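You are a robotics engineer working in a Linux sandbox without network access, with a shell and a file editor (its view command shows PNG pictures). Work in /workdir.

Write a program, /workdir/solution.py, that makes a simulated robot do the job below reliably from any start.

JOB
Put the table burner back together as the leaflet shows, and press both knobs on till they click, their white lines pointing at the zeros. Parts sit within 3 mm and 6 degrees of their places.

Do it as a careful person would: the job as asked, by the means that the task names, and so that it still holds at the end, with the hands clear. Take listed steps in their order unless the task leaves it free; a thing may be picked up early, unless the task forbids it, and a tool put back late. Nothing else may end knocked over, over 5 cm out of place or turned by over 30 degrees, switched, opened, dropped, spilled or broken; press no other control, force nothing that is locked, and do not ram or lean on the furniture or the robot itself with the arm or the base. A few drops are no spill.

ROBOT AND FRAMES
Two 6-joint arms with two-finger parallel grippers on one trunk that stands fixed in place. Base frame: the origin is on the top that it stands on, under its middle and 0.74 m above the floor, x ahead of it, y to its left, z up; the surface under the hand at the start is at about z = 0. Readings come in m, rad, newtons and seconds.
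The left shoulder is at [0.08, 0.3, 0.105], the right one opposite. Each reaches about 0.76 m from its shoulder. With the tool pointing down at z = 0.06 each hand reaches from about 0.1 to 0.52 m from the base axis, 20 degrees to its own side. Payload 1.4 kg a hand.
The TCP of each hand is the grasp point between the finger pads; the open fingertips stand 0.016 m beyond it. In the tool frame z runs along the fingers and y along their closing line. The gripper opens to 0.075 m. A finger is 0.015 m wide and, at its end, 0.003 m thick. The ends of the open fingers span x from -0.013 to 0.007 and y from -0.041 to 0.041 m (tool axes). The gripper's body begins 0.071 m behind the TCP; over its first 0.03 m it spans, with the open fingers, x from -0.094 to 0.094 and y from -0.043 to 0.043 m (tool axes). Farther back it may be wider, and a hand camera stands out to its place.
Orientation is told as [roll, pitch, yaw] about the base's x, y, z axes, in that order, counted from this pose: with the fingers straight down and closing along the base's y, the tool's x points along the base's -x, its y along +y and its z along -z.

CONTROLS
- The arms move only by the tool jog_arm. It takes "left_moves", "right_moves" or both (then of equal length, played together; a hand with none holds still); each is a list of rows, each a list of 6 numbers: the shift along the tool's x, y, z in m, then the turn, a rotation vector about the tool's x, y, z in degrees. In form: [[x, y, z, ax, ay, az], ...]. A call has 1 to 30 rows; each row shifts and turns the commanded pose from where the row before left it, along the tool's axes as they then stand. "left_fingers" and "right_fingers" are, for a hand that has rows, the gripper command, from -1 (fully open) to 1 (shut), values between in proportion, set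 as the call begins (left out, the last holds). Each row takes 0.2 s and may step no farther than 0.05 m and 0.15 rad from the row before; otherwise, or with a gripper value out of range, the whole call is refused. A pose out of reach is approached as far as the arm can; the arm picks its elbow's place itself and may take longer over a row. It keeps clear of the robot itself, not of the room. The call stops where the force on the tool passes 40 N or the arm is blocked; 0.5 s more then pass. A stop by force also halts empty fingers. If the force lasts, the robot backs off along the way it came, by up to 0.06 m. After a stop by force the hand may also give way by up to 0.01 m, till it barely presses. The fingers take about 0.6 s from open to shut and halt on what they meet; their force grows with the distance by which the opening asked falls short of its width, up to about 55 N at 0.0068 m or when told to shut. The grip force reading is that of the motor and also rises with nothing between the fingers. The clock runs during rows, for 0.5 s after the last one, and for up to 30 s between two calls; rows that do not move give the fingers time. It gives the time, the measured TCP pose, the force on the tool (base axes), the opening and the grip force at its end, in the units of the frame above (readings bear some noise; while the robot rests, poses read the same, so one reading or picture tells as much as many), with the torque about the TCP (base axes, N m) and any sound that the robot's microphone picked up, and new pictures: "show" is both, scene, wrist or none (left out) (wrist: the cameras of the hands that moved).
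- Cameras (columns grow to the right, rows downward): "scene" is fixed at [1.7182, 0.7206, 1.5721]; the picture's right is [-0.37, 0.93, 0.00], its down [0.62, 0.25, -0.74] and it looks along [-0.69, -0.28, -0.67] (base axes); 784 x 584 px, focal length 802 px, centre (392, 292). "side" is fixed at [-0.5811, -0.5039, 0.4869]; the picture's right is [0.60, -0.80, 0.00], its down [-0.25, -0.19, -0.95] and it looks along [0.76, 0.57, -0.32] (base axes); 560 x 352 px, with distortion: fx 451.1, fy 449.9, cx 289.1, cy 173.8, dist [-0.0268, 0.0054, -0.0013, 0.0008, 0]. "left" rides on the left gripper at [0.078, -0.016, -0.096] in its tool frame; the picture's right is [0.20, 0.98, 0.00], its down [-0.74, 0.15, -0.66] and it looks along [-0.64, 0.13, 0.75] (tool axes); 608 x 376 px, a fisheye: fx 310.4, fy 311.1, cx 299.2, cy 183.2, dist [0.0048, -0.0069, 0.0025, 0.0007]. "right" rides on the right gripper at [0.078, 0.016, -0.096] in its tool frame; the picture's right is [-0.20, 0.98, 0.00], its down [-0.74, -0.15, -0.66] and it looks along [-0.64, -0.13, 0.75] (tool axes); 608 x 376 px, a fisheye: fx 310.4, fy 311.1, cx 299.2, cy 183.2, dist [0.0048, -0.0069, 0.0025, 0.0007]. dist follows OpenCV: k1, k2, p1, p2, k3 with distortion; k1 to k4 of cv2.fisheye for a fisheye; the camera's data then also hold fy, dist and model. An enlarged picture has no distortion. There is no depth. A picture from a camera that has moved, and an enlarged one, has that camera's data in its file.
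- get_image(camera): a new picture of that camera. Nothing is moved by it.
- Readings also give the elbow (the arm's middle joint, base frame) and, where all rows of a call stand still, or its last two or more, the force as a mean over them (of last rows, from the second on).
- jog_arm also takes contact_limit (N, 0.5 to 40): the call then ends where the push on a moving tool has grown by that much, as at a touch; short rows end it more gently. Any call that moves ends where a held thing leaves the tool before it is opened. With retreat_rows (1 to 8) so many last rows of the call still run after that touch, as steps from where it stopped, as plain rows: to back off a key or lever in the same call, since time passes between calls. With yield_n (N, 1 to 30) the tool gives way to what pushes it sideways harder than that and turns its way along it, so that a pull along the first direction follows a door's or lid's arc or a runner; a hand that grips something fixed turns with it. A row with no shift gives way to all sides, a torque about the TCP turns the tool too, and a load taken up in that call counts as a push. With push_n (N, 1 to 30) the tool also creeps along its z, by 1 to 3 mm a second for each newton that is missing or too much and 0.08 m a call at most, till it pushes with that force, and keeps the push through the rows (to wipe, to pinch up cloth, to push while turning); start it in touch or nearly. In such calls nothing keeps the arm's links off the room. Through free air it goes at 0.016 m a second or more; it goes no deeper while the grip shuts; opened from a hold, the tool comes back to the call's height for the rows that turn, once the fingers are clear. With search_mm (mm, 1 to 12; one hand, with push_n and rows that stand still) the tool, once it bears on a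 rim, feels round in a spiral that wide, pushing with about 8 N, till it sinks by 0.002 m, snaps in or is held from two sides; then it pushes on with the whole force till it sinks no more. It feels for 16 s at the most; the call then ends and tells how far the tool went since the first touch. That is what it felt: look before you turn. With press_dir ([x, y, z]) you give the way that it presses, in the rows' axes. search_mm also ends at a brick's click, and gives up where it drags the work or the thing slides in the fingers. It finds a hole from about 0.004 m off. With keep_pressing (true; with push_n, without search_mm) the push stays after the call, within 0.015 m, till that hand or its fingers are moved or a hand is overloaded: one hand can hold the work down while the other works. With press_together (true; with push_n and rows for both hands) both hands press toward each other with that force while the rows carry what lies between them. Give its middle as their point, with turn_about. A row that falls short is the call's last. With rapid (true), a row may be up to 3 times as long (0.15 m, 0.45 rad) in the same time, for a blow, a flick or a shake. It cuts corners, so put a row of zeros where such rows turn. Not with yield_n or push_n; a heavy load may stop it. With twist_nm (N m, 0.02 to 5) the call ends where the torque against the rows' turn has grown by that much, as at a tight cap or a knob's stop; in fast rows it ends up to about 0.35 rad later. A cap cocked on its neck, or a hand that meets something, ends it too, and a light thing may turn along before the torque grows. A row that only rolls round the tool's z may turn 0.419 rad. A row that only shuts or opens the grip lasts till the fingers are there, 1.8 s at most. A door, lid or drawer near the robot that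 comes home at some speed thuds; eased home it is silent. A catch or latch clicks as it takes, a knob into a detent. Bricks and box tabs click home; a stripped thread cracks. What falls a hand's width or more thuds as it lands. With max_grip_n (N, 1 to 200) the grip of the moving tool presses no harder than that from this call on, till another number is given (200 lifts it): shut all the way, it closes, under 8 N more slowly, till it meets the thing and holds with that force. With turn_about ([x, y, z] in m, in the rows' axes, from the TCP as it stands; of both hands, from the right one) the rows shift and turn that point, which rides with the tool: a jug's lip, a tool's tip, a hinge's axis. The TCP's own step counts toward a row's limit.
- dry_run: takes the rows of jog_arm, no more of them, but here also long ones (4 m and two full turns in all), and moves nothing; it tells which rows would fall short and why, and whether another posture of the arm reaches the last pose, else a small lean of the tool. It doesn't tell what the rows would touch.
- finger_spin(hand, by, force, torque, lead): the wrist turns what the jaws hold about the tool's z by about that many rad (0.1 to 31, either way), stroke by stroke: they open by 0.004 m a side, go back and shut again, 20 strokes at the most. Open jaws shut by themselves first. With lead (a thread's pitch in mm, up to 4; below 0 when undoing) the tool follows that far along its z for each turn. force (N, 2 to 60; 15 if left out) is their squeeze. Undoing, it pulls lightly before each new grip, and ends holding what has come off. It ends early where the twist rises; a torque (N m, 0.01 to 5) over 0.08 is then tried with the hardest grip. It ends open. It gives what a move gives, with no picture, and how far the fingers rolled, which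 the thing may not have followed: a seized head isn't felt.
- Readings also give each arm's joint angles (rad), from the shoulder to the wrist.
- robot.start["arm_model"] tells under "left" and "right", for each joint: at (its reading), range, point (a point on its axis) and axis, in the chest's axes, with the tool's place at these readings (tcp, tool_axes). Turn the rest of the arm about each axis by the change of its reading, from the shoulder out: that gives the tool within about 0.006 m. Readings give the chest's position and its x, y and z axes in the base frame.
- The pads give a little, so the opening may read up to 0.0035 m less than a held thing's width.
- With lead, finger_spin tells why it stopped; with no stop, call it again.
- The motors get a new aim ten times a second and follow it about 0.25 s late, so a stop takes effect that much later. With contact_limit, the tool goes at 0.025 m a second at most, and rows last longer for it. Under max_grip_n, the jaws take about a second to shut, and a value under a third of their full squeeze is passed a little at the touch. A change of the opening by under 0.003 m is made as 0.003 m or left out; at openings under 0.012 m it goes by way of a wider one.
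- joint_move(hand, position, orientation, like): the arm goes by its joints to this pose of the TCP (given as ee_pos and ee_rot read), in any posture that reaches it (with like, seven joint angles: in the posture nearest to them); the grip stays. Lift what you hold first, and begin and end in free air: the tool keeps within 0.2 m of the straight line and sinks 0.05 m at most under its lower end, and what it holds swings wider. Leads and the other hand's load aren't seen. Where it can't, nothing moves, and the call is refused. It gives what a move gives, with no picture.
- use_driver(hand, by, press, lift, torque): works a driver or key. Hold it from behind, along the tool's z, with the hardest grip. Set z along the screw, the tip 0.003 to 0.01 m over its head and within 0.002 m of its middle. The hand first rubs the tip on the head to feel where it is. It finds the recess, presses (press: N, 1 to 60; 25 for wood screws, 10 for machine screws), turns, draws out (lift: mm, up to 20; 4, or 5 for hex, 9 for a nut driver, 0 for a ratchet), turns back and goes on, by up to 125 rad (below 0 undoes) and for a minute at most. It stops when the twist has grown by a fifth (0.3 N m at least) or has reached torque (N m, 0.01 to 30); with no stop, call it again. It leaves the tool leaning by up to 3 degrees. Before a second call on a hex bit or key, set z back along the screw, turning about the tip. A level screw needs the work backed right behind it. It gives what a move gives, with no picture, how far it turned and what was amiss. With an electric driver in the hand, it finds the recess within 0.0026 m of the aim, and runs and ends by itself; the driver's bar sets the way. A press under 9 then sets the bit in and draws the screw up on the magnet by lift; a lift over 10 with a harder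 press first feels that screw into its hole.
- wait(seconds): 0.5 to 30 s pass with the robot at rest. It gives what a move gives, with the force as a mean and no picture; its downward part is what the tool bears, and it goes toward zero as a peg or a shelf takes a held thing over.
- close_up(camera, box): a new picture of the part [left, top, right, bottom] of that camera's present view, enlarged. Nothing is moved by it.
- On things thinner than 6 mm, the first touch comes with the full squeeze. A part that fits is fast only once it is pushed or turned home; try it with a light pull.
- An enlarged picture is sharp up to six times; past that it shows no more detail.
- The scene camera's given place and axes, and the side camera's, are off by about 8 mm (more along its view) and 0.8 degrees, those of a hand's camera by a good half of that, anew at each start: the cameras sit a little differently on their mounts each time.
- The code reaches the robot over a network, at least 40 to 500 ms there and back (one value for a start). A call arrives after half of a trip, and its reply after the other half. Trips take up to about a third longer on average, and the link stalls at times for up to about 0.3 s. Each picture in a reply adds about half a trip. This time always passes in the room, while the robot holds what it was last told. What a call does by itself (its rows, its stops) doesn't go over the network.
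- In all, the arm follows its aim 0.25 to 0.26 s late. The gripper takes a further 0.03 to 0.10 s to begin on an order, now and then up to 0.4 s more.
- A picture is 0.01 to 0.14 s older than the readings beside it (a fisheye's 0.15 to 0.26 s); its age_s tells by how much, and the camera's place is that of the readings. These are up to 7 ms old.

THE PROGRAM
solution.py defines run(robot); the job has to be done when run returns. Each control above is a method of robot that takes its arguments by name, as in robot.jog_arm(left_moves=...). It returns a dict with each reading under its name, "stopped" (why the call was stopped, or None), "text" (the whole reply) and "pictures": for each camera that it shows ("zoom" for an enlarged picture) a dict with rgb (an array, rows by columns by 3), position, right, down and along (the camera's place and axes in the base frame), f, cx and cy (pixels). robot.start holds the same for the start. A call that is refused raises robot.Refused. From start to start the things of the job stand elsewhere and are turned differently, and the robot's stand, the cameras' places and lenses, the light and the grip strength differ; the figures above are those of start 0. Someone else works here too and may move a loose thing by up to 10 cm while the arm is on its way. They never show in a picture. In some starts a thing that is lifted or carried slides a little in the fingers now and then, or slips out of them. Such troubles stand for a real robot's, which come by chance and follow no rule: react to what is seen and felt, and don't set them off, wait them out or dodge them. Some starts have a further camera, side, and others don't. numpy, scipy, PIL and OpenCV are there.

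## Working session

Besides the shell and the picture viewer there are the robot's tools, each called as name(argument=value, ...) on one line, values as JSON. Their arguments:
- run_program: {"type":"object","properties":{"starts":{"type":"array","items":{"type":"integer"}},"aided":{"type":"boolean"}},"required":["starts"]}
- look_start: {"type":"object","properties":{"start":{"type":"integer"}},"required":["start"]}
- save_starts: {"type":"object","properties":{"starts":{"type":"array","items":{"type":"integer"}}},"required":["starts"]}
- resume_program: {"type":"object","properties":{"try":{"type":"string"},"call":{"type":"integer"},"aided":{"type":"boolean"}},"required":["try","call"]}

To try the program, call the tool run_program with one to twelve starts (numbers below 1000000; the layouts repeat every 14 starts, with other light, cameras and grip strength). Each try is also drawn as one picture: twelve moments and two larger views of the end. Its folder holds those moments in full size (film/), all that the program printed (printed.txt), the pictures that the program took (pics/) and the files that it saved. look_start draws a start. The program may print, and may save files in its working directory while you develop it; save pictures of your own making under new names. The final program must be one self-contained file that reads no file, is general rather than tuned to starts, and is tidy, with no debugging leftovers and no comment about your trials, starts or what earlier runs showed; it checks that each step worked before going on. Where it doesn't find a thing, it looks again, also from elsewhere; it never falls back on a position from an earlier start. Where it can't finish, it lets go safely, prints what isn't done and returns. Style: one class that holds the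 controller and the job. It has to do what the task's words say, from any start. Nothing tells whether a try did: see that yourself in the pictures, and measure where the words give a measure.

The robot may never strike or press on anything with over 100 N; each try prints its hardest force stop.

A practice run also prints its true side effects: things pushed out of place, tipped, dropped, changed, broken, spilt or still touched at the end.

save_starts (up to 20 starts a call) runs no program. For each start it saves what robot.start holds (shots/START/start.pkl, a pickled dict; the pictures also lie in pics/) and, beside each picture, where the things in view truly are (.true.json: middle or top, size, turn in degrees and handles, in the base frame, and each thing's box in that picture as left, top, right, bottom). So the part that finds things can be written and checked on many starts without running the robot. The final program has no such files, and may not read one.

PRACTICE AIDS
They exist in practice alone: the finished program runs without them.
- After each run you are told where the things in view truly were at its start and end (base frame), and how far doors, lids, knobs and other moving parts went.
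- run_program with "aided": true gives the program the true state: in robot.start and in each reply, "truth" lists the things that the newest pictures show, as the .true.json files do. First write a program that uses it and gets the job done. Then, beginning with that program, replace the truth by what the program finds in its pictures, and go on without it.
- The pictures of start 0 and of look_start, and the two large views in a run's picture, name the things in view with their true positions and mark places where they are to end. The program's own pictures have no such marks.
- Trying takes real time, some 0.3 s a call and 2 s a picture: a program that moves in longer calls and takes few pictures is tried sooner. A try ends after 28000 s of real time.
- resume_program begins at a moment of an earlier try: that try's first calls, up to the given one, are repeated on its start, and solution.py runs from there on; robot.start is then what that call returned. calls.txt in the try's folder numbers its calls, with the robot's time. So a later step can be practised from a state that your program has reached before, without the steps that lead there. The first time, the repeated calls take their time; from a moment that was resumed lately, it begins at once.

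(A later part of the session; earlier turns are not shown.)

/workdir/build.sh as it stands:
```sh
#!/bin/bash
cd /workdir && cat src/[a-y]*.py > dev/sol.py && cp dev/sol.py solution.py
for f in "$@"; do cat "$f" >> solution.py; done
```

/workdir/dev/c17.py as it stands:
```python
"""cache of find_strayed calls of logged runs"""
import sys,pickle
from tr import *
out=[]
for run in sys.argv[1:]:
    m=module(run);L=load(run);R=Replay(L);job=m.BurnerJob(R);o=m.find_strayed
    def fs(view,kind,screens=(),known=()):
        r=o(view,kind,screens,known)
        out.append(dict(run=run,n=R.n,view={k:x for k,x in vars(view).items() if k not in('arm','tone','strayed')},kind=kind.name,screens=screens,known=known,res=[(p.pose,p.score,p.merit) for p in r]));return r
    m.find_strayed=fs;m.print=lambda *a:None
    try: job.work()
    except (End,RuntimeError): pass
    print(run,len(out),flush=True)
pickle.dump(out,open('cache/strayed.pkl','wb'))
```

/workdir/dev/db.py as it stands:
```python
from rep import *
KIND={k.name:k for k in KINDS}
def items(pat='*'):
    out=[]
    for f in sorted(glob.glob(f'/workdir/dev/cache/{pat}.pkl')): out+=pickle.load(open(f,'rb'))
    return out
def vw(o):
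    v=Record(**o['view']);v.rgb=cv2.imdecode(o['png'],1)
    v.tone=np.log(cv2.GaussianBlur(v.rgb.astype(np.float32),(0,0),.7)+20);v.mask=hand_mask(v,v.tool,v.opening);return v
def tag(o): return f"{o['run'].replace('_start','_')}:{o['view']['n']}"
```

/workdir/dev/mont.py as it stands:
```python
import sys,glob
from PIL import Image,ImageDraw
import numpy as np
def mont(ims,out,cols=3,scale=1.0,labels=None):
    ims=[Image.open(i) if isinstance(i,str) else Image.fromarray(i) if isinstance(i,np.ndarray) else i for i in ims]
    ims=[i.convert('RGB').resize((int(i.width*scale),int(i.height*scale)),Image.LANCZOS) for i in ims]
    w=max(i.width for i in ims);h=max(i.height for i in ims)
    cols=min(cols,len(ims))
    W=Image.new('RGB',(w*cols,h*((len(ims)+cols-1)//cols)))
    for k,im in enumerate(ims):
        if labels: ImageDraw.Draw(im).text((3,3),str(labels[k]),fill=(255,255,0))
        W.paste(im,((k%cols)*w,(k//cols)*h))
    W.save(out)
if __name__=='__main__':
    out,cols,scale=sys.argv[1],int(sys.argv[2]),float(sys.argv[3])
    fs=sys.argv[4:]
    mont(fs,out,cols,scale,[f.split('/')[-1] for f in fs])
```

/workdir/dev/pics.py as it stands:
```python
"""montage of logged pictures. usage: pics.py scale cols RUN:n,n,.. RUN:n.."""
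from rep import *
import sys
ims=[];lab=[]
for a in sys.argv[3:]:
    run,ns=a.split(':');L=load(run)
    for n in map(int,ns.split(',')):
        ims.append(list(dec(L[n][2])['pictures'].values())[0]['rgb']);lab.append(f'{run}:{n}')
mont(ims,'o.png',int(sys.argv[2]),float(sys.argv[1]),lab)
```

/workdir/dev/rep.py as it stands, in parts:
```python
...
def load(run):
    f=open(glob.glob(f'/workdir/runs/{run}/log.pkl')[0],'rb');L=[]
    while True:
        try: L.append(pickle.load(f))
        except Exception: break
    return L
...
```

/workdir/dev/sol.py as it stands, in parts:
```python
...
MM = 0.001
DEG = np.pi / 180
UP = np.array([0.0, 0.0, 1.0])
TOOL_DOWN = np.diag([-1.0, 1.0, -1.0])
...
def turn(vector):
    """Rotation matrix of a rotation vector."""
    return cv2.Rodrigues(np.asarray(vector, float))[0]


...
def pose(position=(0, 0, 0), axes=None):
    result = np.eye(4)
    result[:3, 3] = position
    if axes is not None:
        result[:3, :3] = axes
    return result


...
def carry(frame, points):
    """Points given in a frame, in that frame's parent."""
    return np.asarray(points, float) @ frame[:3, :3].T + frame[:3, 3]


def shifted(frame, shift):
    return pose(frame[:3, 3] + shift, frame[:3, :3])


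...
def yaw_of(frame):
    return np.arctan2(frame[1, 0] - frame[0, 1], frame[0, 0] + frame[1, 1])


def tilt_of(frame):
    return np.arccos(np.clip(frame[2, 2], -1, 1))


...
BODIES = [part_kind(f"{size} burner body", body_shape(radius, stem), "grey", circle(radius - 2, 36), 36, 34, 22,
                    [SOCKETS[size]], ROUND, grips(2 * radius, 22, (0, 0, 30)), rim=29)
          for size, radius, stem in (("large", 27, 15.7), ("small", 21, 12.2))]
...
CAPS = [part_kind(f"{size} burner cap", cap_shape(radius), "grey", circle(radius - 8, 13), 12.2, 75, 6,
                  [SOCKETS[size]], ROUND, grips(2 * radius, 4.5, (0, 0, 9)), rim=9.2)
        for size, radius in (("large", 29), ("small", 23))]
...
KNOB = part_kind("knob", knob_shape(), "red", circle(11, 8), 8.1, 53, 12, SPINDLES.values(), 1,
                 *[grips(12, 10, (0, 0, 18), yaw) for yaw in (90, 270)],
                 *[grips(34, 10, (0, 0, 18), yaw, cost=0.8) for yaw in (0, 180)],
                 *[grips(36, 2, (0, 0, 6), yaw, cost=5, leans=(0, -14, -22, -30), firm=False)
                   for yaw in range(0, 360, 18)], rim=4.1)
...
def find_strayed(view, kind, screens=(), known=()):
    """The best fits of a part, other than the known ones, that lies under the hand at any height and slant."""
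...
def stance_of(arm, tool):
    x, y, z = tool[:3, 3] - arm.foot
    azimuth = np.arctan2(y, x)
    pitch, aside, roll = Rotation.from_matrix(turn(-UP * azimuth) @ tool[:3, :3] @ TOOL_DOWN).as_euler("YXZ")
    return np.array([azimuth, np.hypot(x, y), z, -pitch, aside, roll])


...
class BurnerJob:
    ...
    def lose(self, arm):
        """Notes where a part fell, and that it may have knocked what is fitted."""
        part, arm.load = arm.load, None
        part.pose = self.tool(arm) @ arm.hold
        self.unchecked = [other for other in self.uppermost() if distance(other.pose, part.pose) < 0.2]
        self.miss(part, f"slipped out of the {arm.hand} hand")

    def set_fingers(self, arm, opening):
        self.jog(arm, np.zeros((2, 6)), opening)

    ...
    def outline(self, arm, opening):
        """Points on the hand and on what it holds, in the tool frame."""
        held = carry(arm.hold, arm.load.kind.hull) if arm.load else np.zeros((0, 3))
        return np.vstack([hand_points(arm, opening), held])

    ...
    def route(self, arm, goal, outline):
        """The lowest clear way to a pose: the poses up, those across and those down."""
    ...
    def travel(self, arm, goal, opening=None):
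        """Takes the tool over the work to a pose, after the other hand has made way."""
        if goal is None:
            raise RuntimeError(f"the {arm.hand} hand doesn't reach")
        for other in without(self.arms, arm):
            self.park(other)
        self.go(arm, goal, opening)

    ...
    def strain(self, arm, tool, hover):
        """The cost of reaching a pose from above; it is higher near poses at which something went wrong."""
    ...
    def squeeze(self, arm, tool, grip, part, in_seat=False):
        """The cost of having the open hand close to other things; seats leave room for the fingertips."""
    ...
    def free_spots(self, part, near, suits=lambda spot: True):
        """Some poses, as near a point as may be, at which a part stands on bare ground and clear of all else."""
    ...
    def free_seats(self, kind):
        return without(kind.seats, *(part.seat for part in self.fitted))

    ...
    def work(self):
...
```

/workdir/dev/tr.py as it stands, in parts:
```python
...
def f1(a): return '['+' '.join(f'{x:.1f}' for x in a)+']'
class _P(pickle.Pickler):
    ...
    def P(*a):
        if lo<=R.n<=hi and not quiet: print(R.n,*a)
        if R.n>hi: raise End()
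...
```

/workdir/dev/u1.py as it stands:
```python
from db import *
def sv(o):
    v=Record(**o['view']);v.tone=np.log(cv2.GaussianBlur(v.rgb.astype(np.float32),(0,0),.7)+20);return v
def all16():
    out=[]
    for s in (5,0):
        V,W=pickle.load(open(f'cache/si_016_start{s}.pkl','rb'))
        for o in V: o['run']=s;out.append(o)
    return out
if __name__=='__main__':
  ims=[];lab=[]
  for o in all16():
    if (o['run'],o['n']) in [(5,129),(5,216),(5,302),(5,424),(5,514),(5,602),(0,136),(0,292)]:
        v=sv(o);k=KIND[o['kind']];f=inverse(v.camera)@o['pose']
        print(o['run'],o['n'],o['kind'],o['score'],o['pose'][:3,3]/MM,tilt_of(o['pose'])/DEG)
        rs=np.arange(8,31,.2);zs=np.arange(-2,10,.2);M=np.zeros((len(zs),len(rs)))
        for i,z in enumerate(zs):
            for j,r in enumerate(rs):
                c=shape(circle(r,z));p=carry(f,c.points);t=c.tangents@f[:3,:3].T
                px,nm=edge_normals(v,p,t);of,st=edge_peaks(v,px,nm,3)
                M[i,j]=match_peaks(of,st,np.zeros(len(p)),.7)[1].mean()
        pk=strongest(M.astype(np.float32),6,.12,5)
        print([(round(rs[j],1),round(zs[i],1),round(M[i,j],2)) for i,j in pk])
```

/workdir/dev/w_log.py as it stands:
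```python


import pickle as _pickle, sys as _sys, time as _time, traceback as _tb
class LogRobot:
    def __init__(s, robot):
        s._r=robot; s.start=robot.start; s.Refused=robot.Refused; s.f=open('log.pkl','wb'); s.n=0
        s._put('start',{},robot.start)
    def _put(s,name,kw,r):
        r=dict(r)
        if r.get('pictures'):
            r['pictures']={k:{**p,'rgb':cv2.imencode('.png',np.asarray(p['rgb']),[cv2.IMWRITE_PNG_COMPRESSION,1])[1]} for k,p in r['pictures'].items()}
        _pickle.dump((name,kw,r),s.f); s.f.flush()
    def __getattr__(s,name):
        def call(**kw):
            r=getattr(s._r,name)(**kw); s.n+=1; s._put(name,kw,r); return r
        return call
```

```bash
cd /workdir/dev; export OMP_NUM_THREADS=1 OPENBLAS_NUM_THREADS=1
cat > u8.py <<'E'
from u1 import *
import sys
for o in pickle.load(open('cache/strayed.pkl','rb'))[int(sys.argv[1])::2]:
    k=KIND[o['kind']];v=sv(o);r=find_strayed(v,k,o['screens'],o['known'])
    f=lambda p,s,m:f"{np.round(carry(p,UP*k.height/2)/MM).astype(int)} t{tilt_of(p)/DEG:.0f} {s:.2f} {m:.0f}"
    print(o['run'],o['n'],k.name,'OLD',f(*o['res'][0]) if o['res'] else '-','NEW',f(r[0].pose,r[0].score,r[0].merit) if r else '-')
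E
for i in $(seq 40); do pgrep -f c17.py >/dev/null || break; sleep 10; done; cat c17.log; python u8.py 0 > a.txt & python u8.py 1; wait; cat a.txt
```

```text
013_start14 0
013_start15 0
013_start20 0
013_start25 0
014_start34 1
014_start9 2
014_start9 185 large burner body OLD [500 135  18] t39 0.64 33 NEW [473 149  42] t7 0.49 34
014_start34 410 pan support OLD [ 451 -395   70] t57 0.39 29 NEW [ 452 -397   71] t60 0.39 26
```

```bash
cd /workdir/dev; export OMP_NUM_THREADS=1 OPENBLAS_NUM_THREADS=1
cat > w_drop.py <<'E'

class Dropper(BurnerJob):
    todo=[BODIES[0],BODIES[1],CAPS[1],KNOB,KNOB]
    def put_in(self,move):
        arm=move.arm;part=arm.load;kind=part.kind
        if not any(kind is k for k in self.todo) or (kind is KNOB and sum(k is KNOB for k in self.todo)<len(self.free_seats(KNOB))): return super().put_in(move)
        self.todo=list(self.todo);self.todo.pop([k is kind for k in self.todo].index(True))
        spots=self.free_spots(part,part.pose[:3,3])[::1 if kind.round else 12]
        for tilt in (115,100,85,70,55):
            hs=[]
            for spot in spots:
                for a in range(0,360,20):
                    for lean in (1,-1):
                        ax=turn(UP*a*DEG)@turn([0,lean*tilt*DEG,0])@turn(-UP*yaw_of(arm.grip.pose@pose(axes=TOOL_DOWN)))
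                        f=pose(axes=ax);f=shifted(f,spot[:3,3]-carry(f,UP*kind.height/2)*[1,1,0]+UP*(.04-carry(f,kind.hull)[:,2].min()))
                        t=f@arm.grip.pose;c=self.strain(arm,t,.04)
                        if c<np.inf: c+=self.squeeze(arm,t,arm.grip,part)
                        if c<3: hs.append((c,t))
            for c,t in sorted(hs,key=lambda h:h[0])[:3]:
                try: self.route(arm,t,self.outline(arm,arm.grip.opening))
                except RuntimeError: continue
                self.travel(arm,t);print('test drop at',tilt)
                self.set_fingers(arm,arm.grip.opening)
                self.lose(arm)
        return super().put_in(move)

def run(robot):
    global print
    r=LogRobot(robot);p=print
    print=lambda *a:p(r.n,*a)
    try: Dropper(r).work()
    except Exception: print(_tb.format_exc()[-900:])
E
R=$(grep -l -E "slipped" ../runs/01[12]_*/printed.txt | cut -d/ -f3); echo $R; nohup python c17.py $R > c17.log 2>&1 &
cd ..; ./build.sh dev/w_log.py dev/w_drop.py; python -c "import ast;ast.parse(open('solution.py').read())"; awk 'length>120' dev/sol.py; cat dev/tr.py | head -70; cat dev/trs.sh
```

```text
011_start10 011_start7 011_start8
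"""Replays a run with the run's own solution.py and prints a compact trace. usage: trace.py run [from] [to]"""
import sys,glob,types
from rep import *
import rep
def module(run):
    src=open(glob.glob(f'/workdir/runs/{run}/solution.py')[0]).read()
    m=types.ModuleType('m');exec(compile(src,'solution.py','exec'),m.__dict__);return m
def f1(a): return '['+' '.join(f'{x:.1f}' for x in a)+']'
class _P(pickle.Pickler):
    def persistent_id(s,o): return s.ids.get(id(o))
def consts(m):
    d={}
    for i,k in enumerate(m.KINDS):
        d['k',i]=k
        for j,x in enumerate(k.seats): d['s',i,j]=x
        for j,x in enumerate(k.grips): d['g',i,j]=x
    return d
def snap(m,job,path):
    d={k:v for k,v in vars(job).items() if k!='robot' and not callable(v)}
    d['surveys']=[Record(**{k:x for k,x in vars(v).items() if k!='tone'}) for v in job.surveys]
    with open(path,'wb') as f:
        p=_P(f);p.ids={id(v):k for k,v in consts(m).items()};p.dump(d)
def unsnap(path):
    import sol
    u=pickle.Unpickler(open(path,'rb'));c=consts(sol)
    class U_(pickle.Unpickler):
        def persistent_load(s,k): return c[k]
    job=object.__new__(sol.BurnerJob);vars(job).update(U_(open(path,'rb')).load())
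    for v in job.surveys: v.tone=np.log(cv2.GaussianBlur(v.rgb.astype(np.float32),(0,0),.7)+20)
    return job
def trace(run,lo=0,hi=1e9,jogs=False,quiet=False):
    m=module(run);L=load(run);R=Replay(L);job=m.BurnerJob(R);rec=[]
    def P(*a):
        if lo<=R.n<=hi and not quiet: print(R.n,*a)
        if R.n>hi: raise End()
    last={}
    ofs=m.fit_shape
    def fs(*a,**k):
        last['fit']=f=ofs(*a,**k);return f
    m.fit_shape=fs
    def hook(name,after,before=None):
        o=getattr(job,name,None)
        if o is None: return
        def w(*a,**k):
            b=before(*a,**k) if before else None
            r=o(*a,**k);after(r,b,*a,**k);return r
        setattr(job,name,w)
    def a_jog(r,b,arm,rows,opening=None,**o):
        rd=job.reading;h=arm.hand
        odd=[f'{k}: {v}' for k,v in rd.items() if not any(k.startswith(p) for p in('left_','right_','chest','time','text','pictures','truth','stopped','head','stops so','left joints','right joints'))]
        if jogs or rd['stopped'] or odd:
            P('    jog',len(rows),o or '',f1(job.tool(arm)[:3,3]/MM),'F',rd[h+'_contact_force'],'op',rd[h+'_opening'],rd[h+'_finger_force'],(rd['stopped'] or '')[:110],str(odd)[:250] if odd else '')
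    hook('jog',a_jog)
    hook('plan',lambda r,b,kind:P('PLAN',kind.name,r.arm.hand,f'cost {r.cost:.1f} w{r.grip.width/MM:.0f}','relay' if r.seat is None else '',*[(m.stance_of(r.arm,t)/[DEG,MM,MM,DEG,DEG,DEG]).round().astype(int) for t in(r.pick,r.place)],'t',job.reading['time']))
    hook('pick_up',lambda r,b,mv:P('  picked opening',job.opening(mv.arm)))
    def a_load(r,b,v):
        r=r is not False
        f=last['fit'];last['load']=f'load {f.score:.2f}/{f.count} d{f1(pose_twist(v.arm.hold@inverse(b))/U)}' if r else f'load LOST {f.score:.2f}'
        rec.append(Record(n=R.n,what='load',view=v,kind=v.arm.load.kind.name,pose=f.pose,ok=r,score=f.score))
        if not r: P(last['load'])
    hook('sight_load',a_load,lambda v:v.arm.hold)
    def a_b(r,b,v):
        f=last['fit'];g=inverse(v.camera)@job.burner()
        last['b']=f'burner {"" if r else "FAIL "}{f.score:.2f}/{f.count} d{f1((pose_twist(inverse(v.tool)@g@inverse(b)@v.tool)/U)[:3])}'
        rec.append(Record(n=R.n,what='burner',view=v,pose=g,ok=r,score=f.score,fitted=[(p.kind.name,p.seat) for p in job.fitted],held=bool(v.arm.load)))
        if not v.arm.load: P('  ',last['b'])
    hook('sight_burner',a_b,lambda v:inverse(v.camera)@job.burner())
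    hook('measure',lambda r,b,*a,**k:P('  off',f1(r/U),last['load'],last.get('b')))
    hook('sits_right',lambda r,b,arm,p:P('  sits',p.kind.name,r,round(last['sight'].score,2),f1(job.misfit(p.kind,p.seat,last['sight'].pose)/U)))
    osi=m.sight
#!/bin/bash
# usage: trs.sh 013 23 25 ...   (traces + final job pickles, two at a time)
export OMP_NUM_THREADS=1 OPENBLAS_NUM_THREADS=1
r=$1; shift; cd /workdir/dev; echo "$@" | tr ' ' '\n' | xargs -P2 -I{} sh -c "python tr.py ${r}_start{} 0 9999 -j > tr/${r}_{}.txt 2>&1"
```

run_program(starts=[1,6,8], aided=true)

```text
start 1: the program ran to its end; ended at 1383 s after 588 calls; force stops 0; side effects: none; picture: runs/017_start1/film.png
truly, at the start (base frame, m): table burner middle [0.309, 0.059, 0.033], turned -165.0 degrees; drip ring middle [0.269, 0.406, 0.011], turned -88.0 degrees; large burner body middle [0.466, 0.287, 0.022], turned -88.0 degrees; large flame crown middle [0.41, -0.247, 0.012], turned -86.0 degrees; large burner cap middle [0.298, 0.28, 0.011], turned -88.0 degrees; pan support middle [0.426, 0.408, 0.031], turned -88.0 degrees; drip ring middle [0.313, -0.382, 0.011], turned -86.0 degrees; small burner body middle [0.494, -0.24, 0.022], turned -86.0 degrees; small flame crown middle [0.381, 0.284, 0.012], turned -88.0 degrees; small burner cap middle [0.327, -0.253, 0.011], turned -86.0 degrees; pan support middle [0.469, -0.365, 0.031], turned -86.0 degrees; gas knob middle [0.231, 0.3, 0.016], turned -53.0 degrees; gas knob middle [0.144, -0.249, 0.012], turned 127.0 degrees; right burner tray middle [0.391, -0.324, 0.007], turned -86.0 degrees; left burner tray middle [0.353, 0.357, 0.007], turned -88.0 degrees; burner leaflet middle [0.645, 0.05, 0.133], turned -90.0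 degrees
truly, at the end (base frame, m): table burner middle [0.309, 0.059, 0.033], turned -165.0 degrees; drip ring middle [0.242, 0.013, 0.057], turned 105.0 degrees; large burner body middle [0.392, 0.052, 0.052], turned -39.0 degrees; large flame crown middle [0.392, 0.052, 0.073], turned -27.0 degrees; large burner cap middle [0.392, 0.053, 0.082], turned 44.0 degrees; pan support middle [0.392, 0.051, 0.071], turned -165.0 degrees; drip ring middle [0.392, 0.052, 0.057], turned 55.0 degrees; small burner body middle [0.24, 0.013, 0.052], turned -68.0 degrees; small flame crown middle [0.24, 0.012, 0.073], turned 16.0 degrees; small burner cap middle [0.24, 0.012, 0.082], turned -180.0 degrees; pan support middle [0.24, 0.012, 0.071], turned 15.0 degrees; gas knob middle [0.364, 0.157, 0.065], turned -165.0 degrees; gas knob middle [0.213, 0.117, 0.065], turned -165.0 degrees; red staff t-shirt middle [0.188, -0.587, 0.044], its own corners (two of the hem, then the upper outer ends) [[0.179, -0.493, 0.005], [0.207, -0.597, 0.002], [0.058, -0.506, 0.012], [0.247, -0.517, 0.001]], the middle of its top edge [0.155, -0.698, 0.005], 12% lying open; left burner tray middle [0.353, 0.357, 0.007], turned -88.0 degrees; right burner tray middle [0.395, -0.324, 0.007], turned -86.0 degrees
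138 test drop at 85
139 Setback: the large burner body slipped out of the left hand.
185 test drop at 55
186 Setback: the small burner body slipped out of the right hand.
313 Setback: the small burner cap isn't where it was seen before.
334 test drop at 70
335 Setback: the small burner cap slipped out of the right hand.
425 Setback: the knob needs another grip.
442 test drop at 85
443 Setback: the knob slipped out of the left hand.
459 Setback: the knob isn't where it was seen before.
506 Setback: the knob needs another grip.
547 Setback: the left hand was held up on its way.
588 The burner is put together.

start 6: the program ran to its end; ended at 1405 s after 590 calls; force stops 0; side effects: none; picture: runs/017_start6/film.png
truly, at the start (base frame, m): table burner middle [0.288, 0.021, 0.033], turned 21.0 degrees; drip ring middle [0.269, 0.41, 0.011], turned -87.0 degrees; large burner body middle [0.467, 0.293, 0.022], turned -87.0 degrees; large flame crown middle [0.401, -0.256, 0.012], turned -95.0 degrees; large burner cap middle [0.299, 0.285, 0.011], turned -87.0 degrees; pan support middle [0.427, 0.413, 0.031], turned -87.0 degrees; drip ring middle [0.283, -0.372, 0.011], turned -95.0 degrees; small burner body middle [0.486, -0.264, 0.022], turned -95.0 degrees; small flame crown middle [0.382, 0.289, 0.012], turned -87.0 degrees; small burner cap middle [0.319, -0.248, 0.011], turned -95.0 degrees; pan support middle [0.44, -0.382, 0.031], turned -95.0 degrees; gas knob middle [0.231, 0.304, 0.016], turned -52.0 degrees; gas knob middle [0.239, -0.251, 0.016], turned -126.0 degrees; right burner tray middle [0.369, -0.328, 0.007], turned -95.0 degrees; left burner tray middle [0.354, 0.362, 0.007], turned -87.0 degrees; burner leaflet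 middle [0.645, 0.05, 0.133], turned -90.0 degrees
truly, at the end (base frame, m): table burner middle [0.288, 0.021, 0.033], turned 21.0 degrees; drip ring middle [0.351, 0.076, 0.057], turned 129.0 degrees; large burner body middle [0.205, 0.02, 0.052], turned -161.0 degrees; large flame crown middle [0.205, 0.02, 0.073], turned 136.0 degrees; large burner cap middle [0.204, 0.02, 0.082], turned -66.0 degrees; pan support middle [0.352, 0.075, 0.071], turned -159.0 degrees; drip ring middle [0.204, 0.021, 0.057], turned -78.0 degrees; small burner body middle [0.351, 0.075, 0.052], turned 54.0 degrees; small flame crown middle [0.35, 0.075, 0.073], turned 69.0 degrees; small burner cap middle [0.35, 0.075, 0.082], turned -69.0 degrees; pan support middle [0.205, 0.02, 0.071], turned 20.0 degrees; gas knob middle [0.389, -0.026, 0.065], turned 21.0 degrees; gas knob middle [0.243, -0.081, 0.065], turned 19.0 degrees; red staff t-shirt middle [0.188, -0.587, 0.044], its own corners (two of the hem, then the upper outer ends) [[0.179, -0.493, 0.005], [0.207, -0.597, 0.002], [0.058, -0.506, 0.012], [0.247, -0.517, 0.001]], the middle of its top edge [0.155, -0.698, 0.005], 12% lying open; left burner tray middle [0.354, 0.362, 0.007], turned -87.0 degrees; right burner tray middle [0.37, -0.328, 0.007], turned -95.0 degrees
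142 test drop at 70
143 Setback: the large burner body slipped out of the left hand.
159 Setback: the large burner body slipped out of the left hand.
203 test drop at 70
204 Setback: the small burner body slipped out of the right hand.
320 test drop at 85
321 Setback: the small burner cap slipped out of the right hand.
419 test drop at 70
420 Setback: the knob slipped out of the right hand.
468 Setback: the knob needs another grip.
506 test drop at 70
507 Setback: the knob slipped out of the left hand.
554 Setback: the knob needs another grip.
590 The burner is put together.

start 8: the program ran to its end; ended at 1337 s after 410 calls; force stops 0; side effects: none; picture: runs/017_start8/film.png
truly, at the start (base frame, m): table burner middle [0.289, 0.068, 0.033], turned -165.0 degrees; drip ring middle [0.282, 0.452, 0.011], turned -97.0 degrees; large burner body middle [0.457, 0.303, 0.022], turned -97.0 degrees; large flame crown middle [0.376, -0.225, 0.012], turned -89.0 degrees; large burner cap middle [0.291, 0.323, 0.011], turned -97.0 degrees; pan support middle [0.437, 0.428, 0.031], turned -97.0 degrees; drip ring middle [0.271, -0.354, 0.011], turned -89.0 degrees; small burner body middle [0.461, -0.224, 0.022], turned -89.0 degrees; small flame crown middle [0.373, 0.313, 0.012], turned -97.0 degrees; small burner cap middle [0.293, -0.226, 0.011], turned -89.0 degrees; pan support middle [0.428, -0.347, 0.031], turned -89.0 degrees; gas knob middle [0.227, 0.353, 0.016], turned -62.0 degrees; gas knob middle [0.233, -0.237, 0.016], turned -151.0 degrees; right burner tray middle [0.352, -0.301, 0.007], turned -89.0 degrees; left burner tray middle [0.357, 0.39, 0.007], turned -97.0 degrees; burner leaflet middle [0.645, 0.05, 0.133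], turned -90.0 degrees
truly, at the end (base frame, m): table burner middle [0.289, 0.068, 0.033], turned -165.0 degrees; drip ring middle [0.371, 0.062, 0.057], turned 104.0 degrees; large burner body middle [0.371, 0.061, 0.052], turned 129.0 degrees; large flame crown middle [0.376, -0.225, 0.012], turned -89.0 degrees; large burner cap middle [0.291, 0.321, 0.011], turned -97.0 degrees; pan support middle [0.438, 0.427, 0.031], turned -97.0 degrees; drip ring middle [0.219, 0.021, 0.057], turned -151.0 degrees; small burner body middle [0.388, -0.136, 0.018], turned 179.0 degrees; small flame crown middle [0.374, 0.311, 0.012], turned -97.0 degrees; small burner cap middle [0.293, -0.226, 0.011], turned -89.0 degrees; pan support middle [0.428, -0.347, 0.031], turned -89.0 degrees; gas knob middle [0.228, 0.352, 0.016], turned -62.0 degrees; gas knob middle [0.233, -0.237, 0.016], turned -151.0 degrees; red staff t-shirt middle [0.188, -0.587, 0.044], its own corners (two of the hem, then the upper outer ends) [[0.179, -0.493, 0.005], [0.207, -0.597, 0.002], [0.058, -0.506, 0.012], [0.247, -0.517, 0.001]], the middle of its top edge [0.155, -0.698, 0.005], 12% lying open; left burner tray middle [0.358, 0.389, 0.007], turned -97.0 degrees; right burner tray middle [0.352, -0.301, 0.007], turned -89.0 degrees
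166 test drop at 70
167 Setback: the large burner body slipped out of the left hand.
184 Setback: the fingers didn't get down to the large burner body.
224 test drop at 55
225 Setback: the small burner body slipped out of the right hand.
240 Setback: the fingers didn't get down to the small burner body.
244 Setback: the small burner body needs another grip.
252 Setback: the fingers didn't get down to the small burner body.
259 Setback: the small burner body isn't where it was seen before.
272 Setback: the small burner body isn't where it was seen before.
285 Setback: the small burner body isn't where it was seen before.
298 Setback: the small burner body isn't where it was seen before.
314 Setback: the small burner body isn't where it was seen before.
335 Setback: the small burner body isn't where it was seen before.
347 Setback: the small burner body isn't where it was seen before.
362 Setback: the small burner body isn't where it was seen before.
371 Setback: the small burner body isn't where it was seen before.
384 Setback: the small burner body isn't where it was seen before.
396 Setback: the small burner body isn't where it was seen before.
408 Setback: the small burner body isn't where it was seen before.
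410 Not done: small burner body not fitted, large flame crown not fitted, small flame crown not fitted, large burner cap not fitted, small burner cap not fitted, pan support not fitted, pan support not fitted, knob not fitted, knob not fitted.
```

```bash
cd /workdir; cp -r src dev/src_017; cd dev; export OMP_NUM_THREADS=1 OPENBLAS_NUM_THREADS=1; sed -n 70,200p tr.py; cat tru.py
cat > tl.py <<'E'
"""tl.py run word: truth changes of things whose name has the word"""
from rep import *
import sys
L=load(sys.argv[1]);lo=int(sys.argv[3]) if len(sys.argv)>3 else 0;hi=int(sys.argv[4]) if len(sys.argv)>4 else 1e9;last=None
for i,(n,kw,r) in enumerate(L):
    t=[(np.round(np.array(x['centre'])*1000).astype(int).tolist(),x.get('tilt'),int(x['yaw'])) for x in r.get('truth') or [] if sys.argv[2] in x['name']]
    if t and t!=last and lo<=i<=hi: print(i,*t,end='; ')
    if t: last=t
print()
E
python tl.py 017_start8 'small burner body' 220; python tl.py 017_start8 'large burner body' 160 215; python tl.py 017_start6 'large burner body' 140 190;python tl.py 017_start6 'small burner body' 200 235; python tl.py 017_start6 'small burner cap' 318 350; python tl.py 017_start1 'large burner body' 136 170;python tl.py 017_start1 'small burner body' 183 215; cat c17.log
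```

```text
    osi=m.sight
    def si(*a,**k):
        last['sight']=r=osi(*a,**k);return r
    m.sight=si
    hook('aim',lambda r,b,mv,v,sp:P(f"  aim {last['sight'].score:.2f}",f1((mv.part.pose-b)[:3,3]/MM),'z',round(mv.part.pose[2,3]/MM,1)),lambda mv,v,sp:mv.part.pose)
    def pr(*a):
        P('PRINT',*a);snap(m,job,f'tr/{run}_{R.n}.pkl')
    m.print=pr
    try: job.work()
    except End as e: pass
    except RuntimeError as e: print('END',R.n,e)
    return job,rec,L
if __name__=='__main__':
    a=sys.argv[1:];j='-j' in a;a=[x for x in a if x!='-j']
    trace(a[0],*map(int,a[1:]),jogs=j)
"""truth changes of a thing. usage: tru.py RUN name lo hi"""
from rep import *
import sys
L=load(sys.argv[1]);seen=[]
for i in range(int(sys.argv[3]),min(int(sys.argv[4]),len(L))):
    now=[(t['centre'],t['yaw'],t['tilt'],t['foot_top_z']) for t in L[i][2].get('truth',[]) or [] if sys.argv[2] in t['name']]
    for s in now:
        if s not in seen: print(i,*s)
    if now: seen=(seen+now)[-4:]
222 ([460, -224, 98], 0, -89); 223 ([458, -135, 105], 55, 2); 224 ([460, -134, 59], 55, 2); 225 ([388, -136, 18], 180, 179); 
162 ([458, 303, 22], 0, -97); 163 ([457, 303, 99], 0, -97); 164 ([352, 373, 120], 58, 84); 165 ([319, 379, 136], 70, 160); 166 ([321, 381, 72], 71, 164); 167 ([335, 379, 26], 61, -176); 183 ([336, 378, 26], 61, -176); 195 ([338, 375, 26], 60, -176); 196 ([338, 377, 94], 59, -176); 197 ([369, 59, 100], 1, 129); 198 ([374, 59, 93], 2, 129); 200 ([371, 60, 78], 0, 129); 201 ([371, 60, 79], 0, 129); 203 ([370, 60, 76], 0, 129); 204 ([372, 60, 72], 0, 129); 205 ([372, 60, 54], 0, 129); 206 ([371, 61, 54], 0, 129); 208 ([371, 61, 52], 0, 129); 
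140 ([356, 346, 112], 55, 91); 141 ([319, 351, 134], 70, -178); 142 ([319, 348, 68], 71, -176); 143 ([342, 325, 22], 0, 144); 158 ([343, 325, 22], 0, 144); 159 ([343, 325, 22], 0, 147); 174 ([343, 326, 96], 0, 147); 175 ([204, 20, 95], 1, -162); 176 ([205, 19, 90], 1, -162); 178 ([205, 21, 78], 0, -161); 179 ([206, 20, 79], 0, -161); 182 ([205, 21, 76], 0, -162); 183 ([205, 20, 72], 0, -161); 184 ([205, 20, 52], 0, -161); 
201 ([486, -265, 96], 0, -95); 202 ([486, -263, 118], 69, 137); 203 ([485, -264, 63], 69, 137); 204 ([495, -260, 22], 66, 140); 219 ([496, -261, 21], 66, 139); 220 ([494, -261, 92], 66, 140); 221 ([353, 73, 99], 2, 55); 222 ([353, 74, 94], 2, 55); 224 ([350, 75, 77], 1, 55); 225 ([352, 76, 80], 1, 55); 226 ([350, 75, 77], 1, 55); 229 ([351, 76, 71], 0, 55); 230 ([351, 76, 52], 0, 55); 
318 ([318, -248, 83], 0, -95); 319 ([354, -276, 134], 85, 139); 320 ([355, -273, 68], 85, 140); 321 ([371, -241, 11], 0, 90); 336 ([371, -240, 11], 0, 90); 337 ([371, -240, 83], 0, 90); 338 ([345, 51, 106], 2, -64); 339 ([350, 74, 109], 0, -69); 340 ([352, 75, 108], 0, -69); 342 ([350, 76, 94], 1, -69); 344 ([350, 76, 89], 0, -69); 345 ([351, 76, 87], 1, -69); 346 ([350, 75, 84], 1, -69); 348 ([350, 75, 82], 0, -69); 
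136 ([466, 287, 95], 0, -88); 137 ([325, 433, 141], 83, -177); 138 ([324, 436, 75], 85, -179); 139 ([330, 470, 22], 0, -127); 154 ([329, 470, 22], 0, -127); 155 ([330, 470, 95], 0, -127); 156 ([431, 294, 94], 3, 102); 157 ([401, 66, 93], 6, -29); 158 ([393, 51, 93], 6, -38); 159 ([393, 51, 88], 6, -39); 161 ([392, 53, 81], 0, -39); 162 ([393, 52, 79], 0, -39); 164 ([391, 54, 74], 0, -39); 165 ([391, 53, 71], 0, -39); 166 ([392, 52, 53], 0, -39); 168 ([392, 52, 52], 0, -39); 
183 ([496, -241, 94], 0, -85); 184 ([489, -235, 104], 55, 46); 185 ([493, -236, 61], 56, 48); 186 ([483, -244, 22], 66, 51); 202 ([483, -244, 21], 66, 50); 203 ([479, -244, 96], 66, 50); 204 ([242, 12, 100], 1, -67); 205 ([240, 11, 97], 1, -68); 207 ([240, 12, 80], 0, -68); 208 ([242, 13, 79], 0, -68); 211 ([241, 11, 79], 0, -68); 212 ([242, 12, 81], 0, -68); 213 ([241, 12, 80], 0, -68); 215 ([242, 12, 76], 0, -68); 
011_start10 0
011_start7 2
011_start8 2
```

```bash
cd /workdir/dev; export OMP_NUM_THREADS=1 OPENBLAS_NUM_THREADS=1
python - <<'E'
s=open('tr.py').read()
s=s.replace("""'relay' if r.seat is None else '',*[(m.stance_of(r.arm,t)/[DEG,MM,MM,DEG,DEG,DEG]).round().astype(int) for t in(r.pick,r.place)],'t',job.reading['time']""","""'turning' if r.place is None else 'relay' if r.seat is None else '',*[(m.stance_of(r.arm,t)/[DEG,MM,MM,DEG,DEG,DEG]).round().astype(int) for t in(r.pick,r.place) if t is not None],'part',f1(m.carry(r.part.pose,UP*r.part.kind.height/2)/MM),round(tilt_of(r.part.pose)/DEG)""")
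s=s.replace("""'z',round(mv.part.pose[2,3]/MM,1))""","""'z',round(mv.part.pose[2,3]/MM,1),'tilt',round(tilt_of(mv.part.pose)/DEG))""")
s=s.replace("P('PRINT',*a);","P('PRINT',*a,round(last['sight'].score,2));")
s=s.replace("""    def pr(*a):""","""    import os
    ofi=m.find_strayed;cf=f'cache/fs_{run}.pkl';C=pickle.load(open(cf,'rb')) if os.path.exists(cf) else {}
    def fi(view,kind,screens=(),known=()):
        if R.n not in C:
            C[R.n]=dict(run=run,n=R.n,view={k:x for k,x in vars(view).items() if k not in('arm','tone','strayed')},kind=kind.name,screens=screens,known=known,res=[(p.pose,p.score,p.merit) for p in ofi(view,kind,screens,known)]);pickle.dump(C,open(cf,'wb'))
        P('  strayed',*[f"{np.round(carry(p,UP*kind.height/2)/MM).astype(int)} t{tilt_of(p)/DEG:.0f} {s:.2f} {me:.0f} |" for p,s,me in C[R.n]['res'][:2]])
        return [Record(kind=kind,pose=p,score=s,merit=me) for p,s,me in C[R.n]['res']]
    m.find_strayed=fi
    def pr(*a):""")
open('tr.py','w').write(s)
E
nohup ./trs.sh 017 8 1 6 >/dev/null 2>&1 &
python - <<'E'
from rep import *
L=load('017_start8');print([i for i in range(225,275) if L[i][0]!='jog_arm'])
E
sleep 420; awk '$1>=225 && $1<=290' tr/017_8.txt | grep -v '  jog' | cut -c1-200
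```

```text
[229, 232, 235, 237, 244, 247, 249, 256, 259, 263, 266, 272]
```

```bash
cd /workdir/dev; export OMP_NUM_THREADS=1 OPENBLAS_NUM_THREADS=1; python pics.py .6 4 017_start8:232,244,256,259,237,249; for i in $(seq 50); do pgrep -f "tr.py 017_start8" >/dev/null || break; sleep 10; done;  awk '$1>=225 && $1<=290' tr/017_8.txt | grep -v '  jog.*None$' | awk '!/  jog/ || ($1>=236 && $1<=240) || ($1>=250 && $1<=252)' | cut -c1-230
```

```text
(no output)
```

View /workdir/dev/o.png

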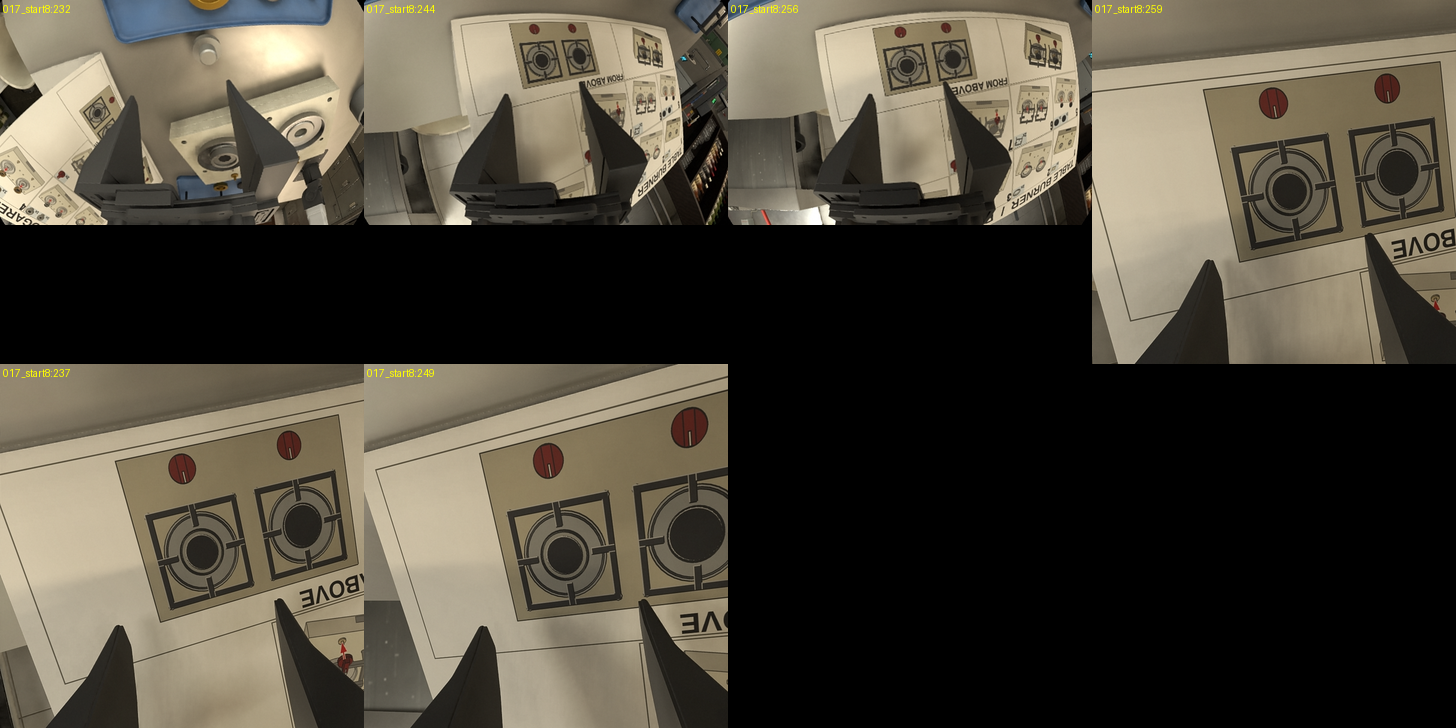

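```bash
cd /workdir/dev; for i in $(seq 55); do pgrep -f "tr.py 017_start8" >/dev/null || break; sleep 10; done;  awk '$1>=225 && $1<=345' tr/017_8.txt | awk '!/  jog/ || ($1>=238 && $1<=240) || ($1>=250 && $1<=252)' | cut -c1-170; tail -3 tr/017_8.txt | cut -c1-200
```

```text
168     jog 30  [298.8 395.2 145.4] F [0.0, 0.4, -0.6] op 0.0688 0.1  
169     jog 10  [308.2 368.4 153.2] F [-3.2, 0.2, -1.7] op 0.0748 0.0  
170     jog 18  [306.7 367.5 151.3] F [2.2, 1.2, 0.5] op 0.0748 0.0  
```

```bash
cd /workdir/dev; pgrep -af tr.py; wc -l tr/017_*.txt; tail -n 2 tr/017_1.txt | cut -c1-200; sed -i 's/job=m.BurnerJob(R);rec=\[\]/job=getattr(m,"Dropper",m.BurnerJob)(R);rec=[]/' tr.py; pkill -f tr.py; sleep 1; pkill -f tr.py; sed -i 's/python tr.py/python -u tr.py/' trs.sh; nohup ./trs.sh 017 8 1 6 >/dev/null 2>&1 &
sleep 560; cd /workdir/dev; awk '$1>=225 && $1<=345' tr/017_8.txt | awk '!/  jog/ || ($1>=238 && $1<=240) || ($1>=250 && $1<=252)' | cut -c1-170; tail -1 tr/017_8.txt | cut -c1-200
```

```text
  130 tr/017_1.txt
  134 tr/017_6.txt
  152 tr/017_8.txt
  416 total
141     jog 16  [309.6 441.2 153.3] F [-0.7, 0.5, 0.5] op 0.0745 0.0  
142     jog 14  [310.8 441.6 150.8] F [-0.7, -0.7, 0.0] op 0.0745 0.1  
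225 PRINT Setback: the small burner body slipped out of the right hand. 0.75
229   strayed [ 488 -101  100] t135 0.66 53 | [550 -82  66] t139 0.67 47 |
232   strayed [ 518 -111   94] t127 0.59 43 | [ 382 -130   15] t179 0.54 38 |
232 PLAN small burner body right cost 12.5 w42 turning [ 24 521  68  38   5 -14] part [550.2 -82.1 66.5] 139
235   aim 0.67 [6.8 0.1 -3.2] z 76.9 tilt 141
237   aim 0.48 [1.1 1.3 -0.8] z 76.1 tilt 145
238     jog 1  [546.1 -91.2 92.0] F [5.9, 1.3, 0.5] op 0.057 0.1  
239     jog 7 {'contact_limit': 9} [548.9 -84.2 65.9] F [-0.4, -0.2, 1.8] op 0.057 0.1  
240     jog 4  [544.9 -93.0 94.2] F [-0.4, 1.0, -1.8] op 0.057 0.1  
240 PRINT Setback: the fingers didn't get down to the small burner body. 0.48
240 PLAN small burner body right cost 14.3 w42 turning [ 24 533  62  30  20  -3] part [559.5 -80.5 61.3] 145
244 PRINT Setback: the small burner body needs another grip. 0.63
244 PLAN small burner body right cost 13.9 w42 turning [ 24 549  57  35 -25 -21] part [575.2 -75.7 57.4] 146
247   aim 0.59 [-3.8 0.4 -1.0] z 71.4 tilt 145
249   aim 0.55 [-0.9 0.0 -2.5] z 68.9 tilt 149
250     jog 1  [556.5 -70.2 85.4] F [4.5, 3.1, 0.9] op 0.057 0.0  
251     jog 7 {'contact_limit': 9} [559.9 -69.9 58.6] F [0.0, 0.5, 2.2] op 0.057 0.0  
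252     jog 4  [553.9 -70.9 86.6] F [-1.5, -1.6, -1.9] op 0.057 0.1  
252 PRINT Setback: the fingers didn't get down to the small burner body. 0.55
252 PLAN small burner body right cost 16.0 w42 turning [ 24 546  55  31   5 -10] part [571.1 -75.2 53.5] 149
256   aim 0.58 [9.6 -2.5 6.1] z 75.0 tilt 151
259 PRINT Setback: the small burner body isn't where it was seen before. 0.41
263   strayed [568 -77  72] t95 0.65 59 | [583 -69  52] t42 0.64 54 |
266   strayed [ 383 -131   18] t179 0.63 52 | [595 -59  39] t75 0.62 45 |
266 PLAN small burner body left cost 1.9 w42  [-33 628  44  70 -23 -82] [-61 316  73   3 -11 106] part [595.1 -58.6 38.9] 75
272 PRINT Setback: the small burner body isn't where it was seen before. 0.33
279   strayed [580 -73  61] t95 0.66 61 | [574 -74  67] t99 0.63 55 |
282   strayed [579 -80  60] t103 0.63 48 | [580 -78  64] t144 0.59 45 |
282 PLAN small burner body right cost 12.6 w42 turning [ 22 557  68  39  -2 -95] part [579.1 -80.0 60.0] 103
285 PRINT Setback: the small burner body isn't where it was seen before. 0.42
289   strayed [568 -79  67] t29 0.63 60 | [552 -83  79] t34 0.64 57 |
292   strayed [560 -89  87] t46 0.69 64 | [574 -74  71] t46 0.67 62 |
292 PLAN small burner body left cost 19.1 w42 turning [-35 631  85  60 -18  27] part [574.0 -73.8 71.4] 46
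298 PRINT Setback: the small burner body isn't where it was seen before. 0.3
304   strayed [569 -99  73] t141 0.69 66 | [570 -99  74] t32 0.68 64 |
307   strayed [ 383 -131   18] t179 0.60 49 | [577 -96  75] t136 0.59 46 |
307 PLAN small burner body right cost 15.4 w42 turning [ 21 540  77  36  23  -7] part [576.5 -96.1 75.4] 136
310   aim 0.56 [-1.5 -5.8 -1.5] z 86.8 tilt 135
314 PRINT Setback: the small burner body isn't where it was seen before. 0.35
319   strayed [593 167  61] t81 0.55 41 | [566 166  71] t136 0.51 35 |
322   strayed [568 155  85] t120 0.59 47 | [567 154  86] t120 0.56 42 |
325   strayed [386 116  90] t11 0.53 38 | [389 133 103] t17 0.52 33 |
330   strayed [576 -95  72] t95 0.67 63 | [ 536 -110   98] t93 0.67 62 |
330 PLAN small burner body left cost 13.5 w42 turning [-19 545  81  39 -16  10] part [572.0 113.7 65.2] 54
335 PRINT Setback: the small burner body isn't where it was seen before. 0.4
338   strayed [560 116  65] t36 0.51 38 | [539 122  92] t101 0.52 37 |
341   strayed [528 106 107] t124 0.52 36 | [533 101  98] t45 0.49 31 |
344   strayed [571 122  73] t86 0.55 42 | [559 137  83] t44 0.52 37 |
344 PLAN small burner body left cost 12.0 w42 turning [-17 509  87  24  -7   4] part [559.0 142.5 82.5] 128
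374     jog 2  [479.0 160.8 151.4] F [-4.7, 1.3, -1.9] op 0.0745 0.1  
```

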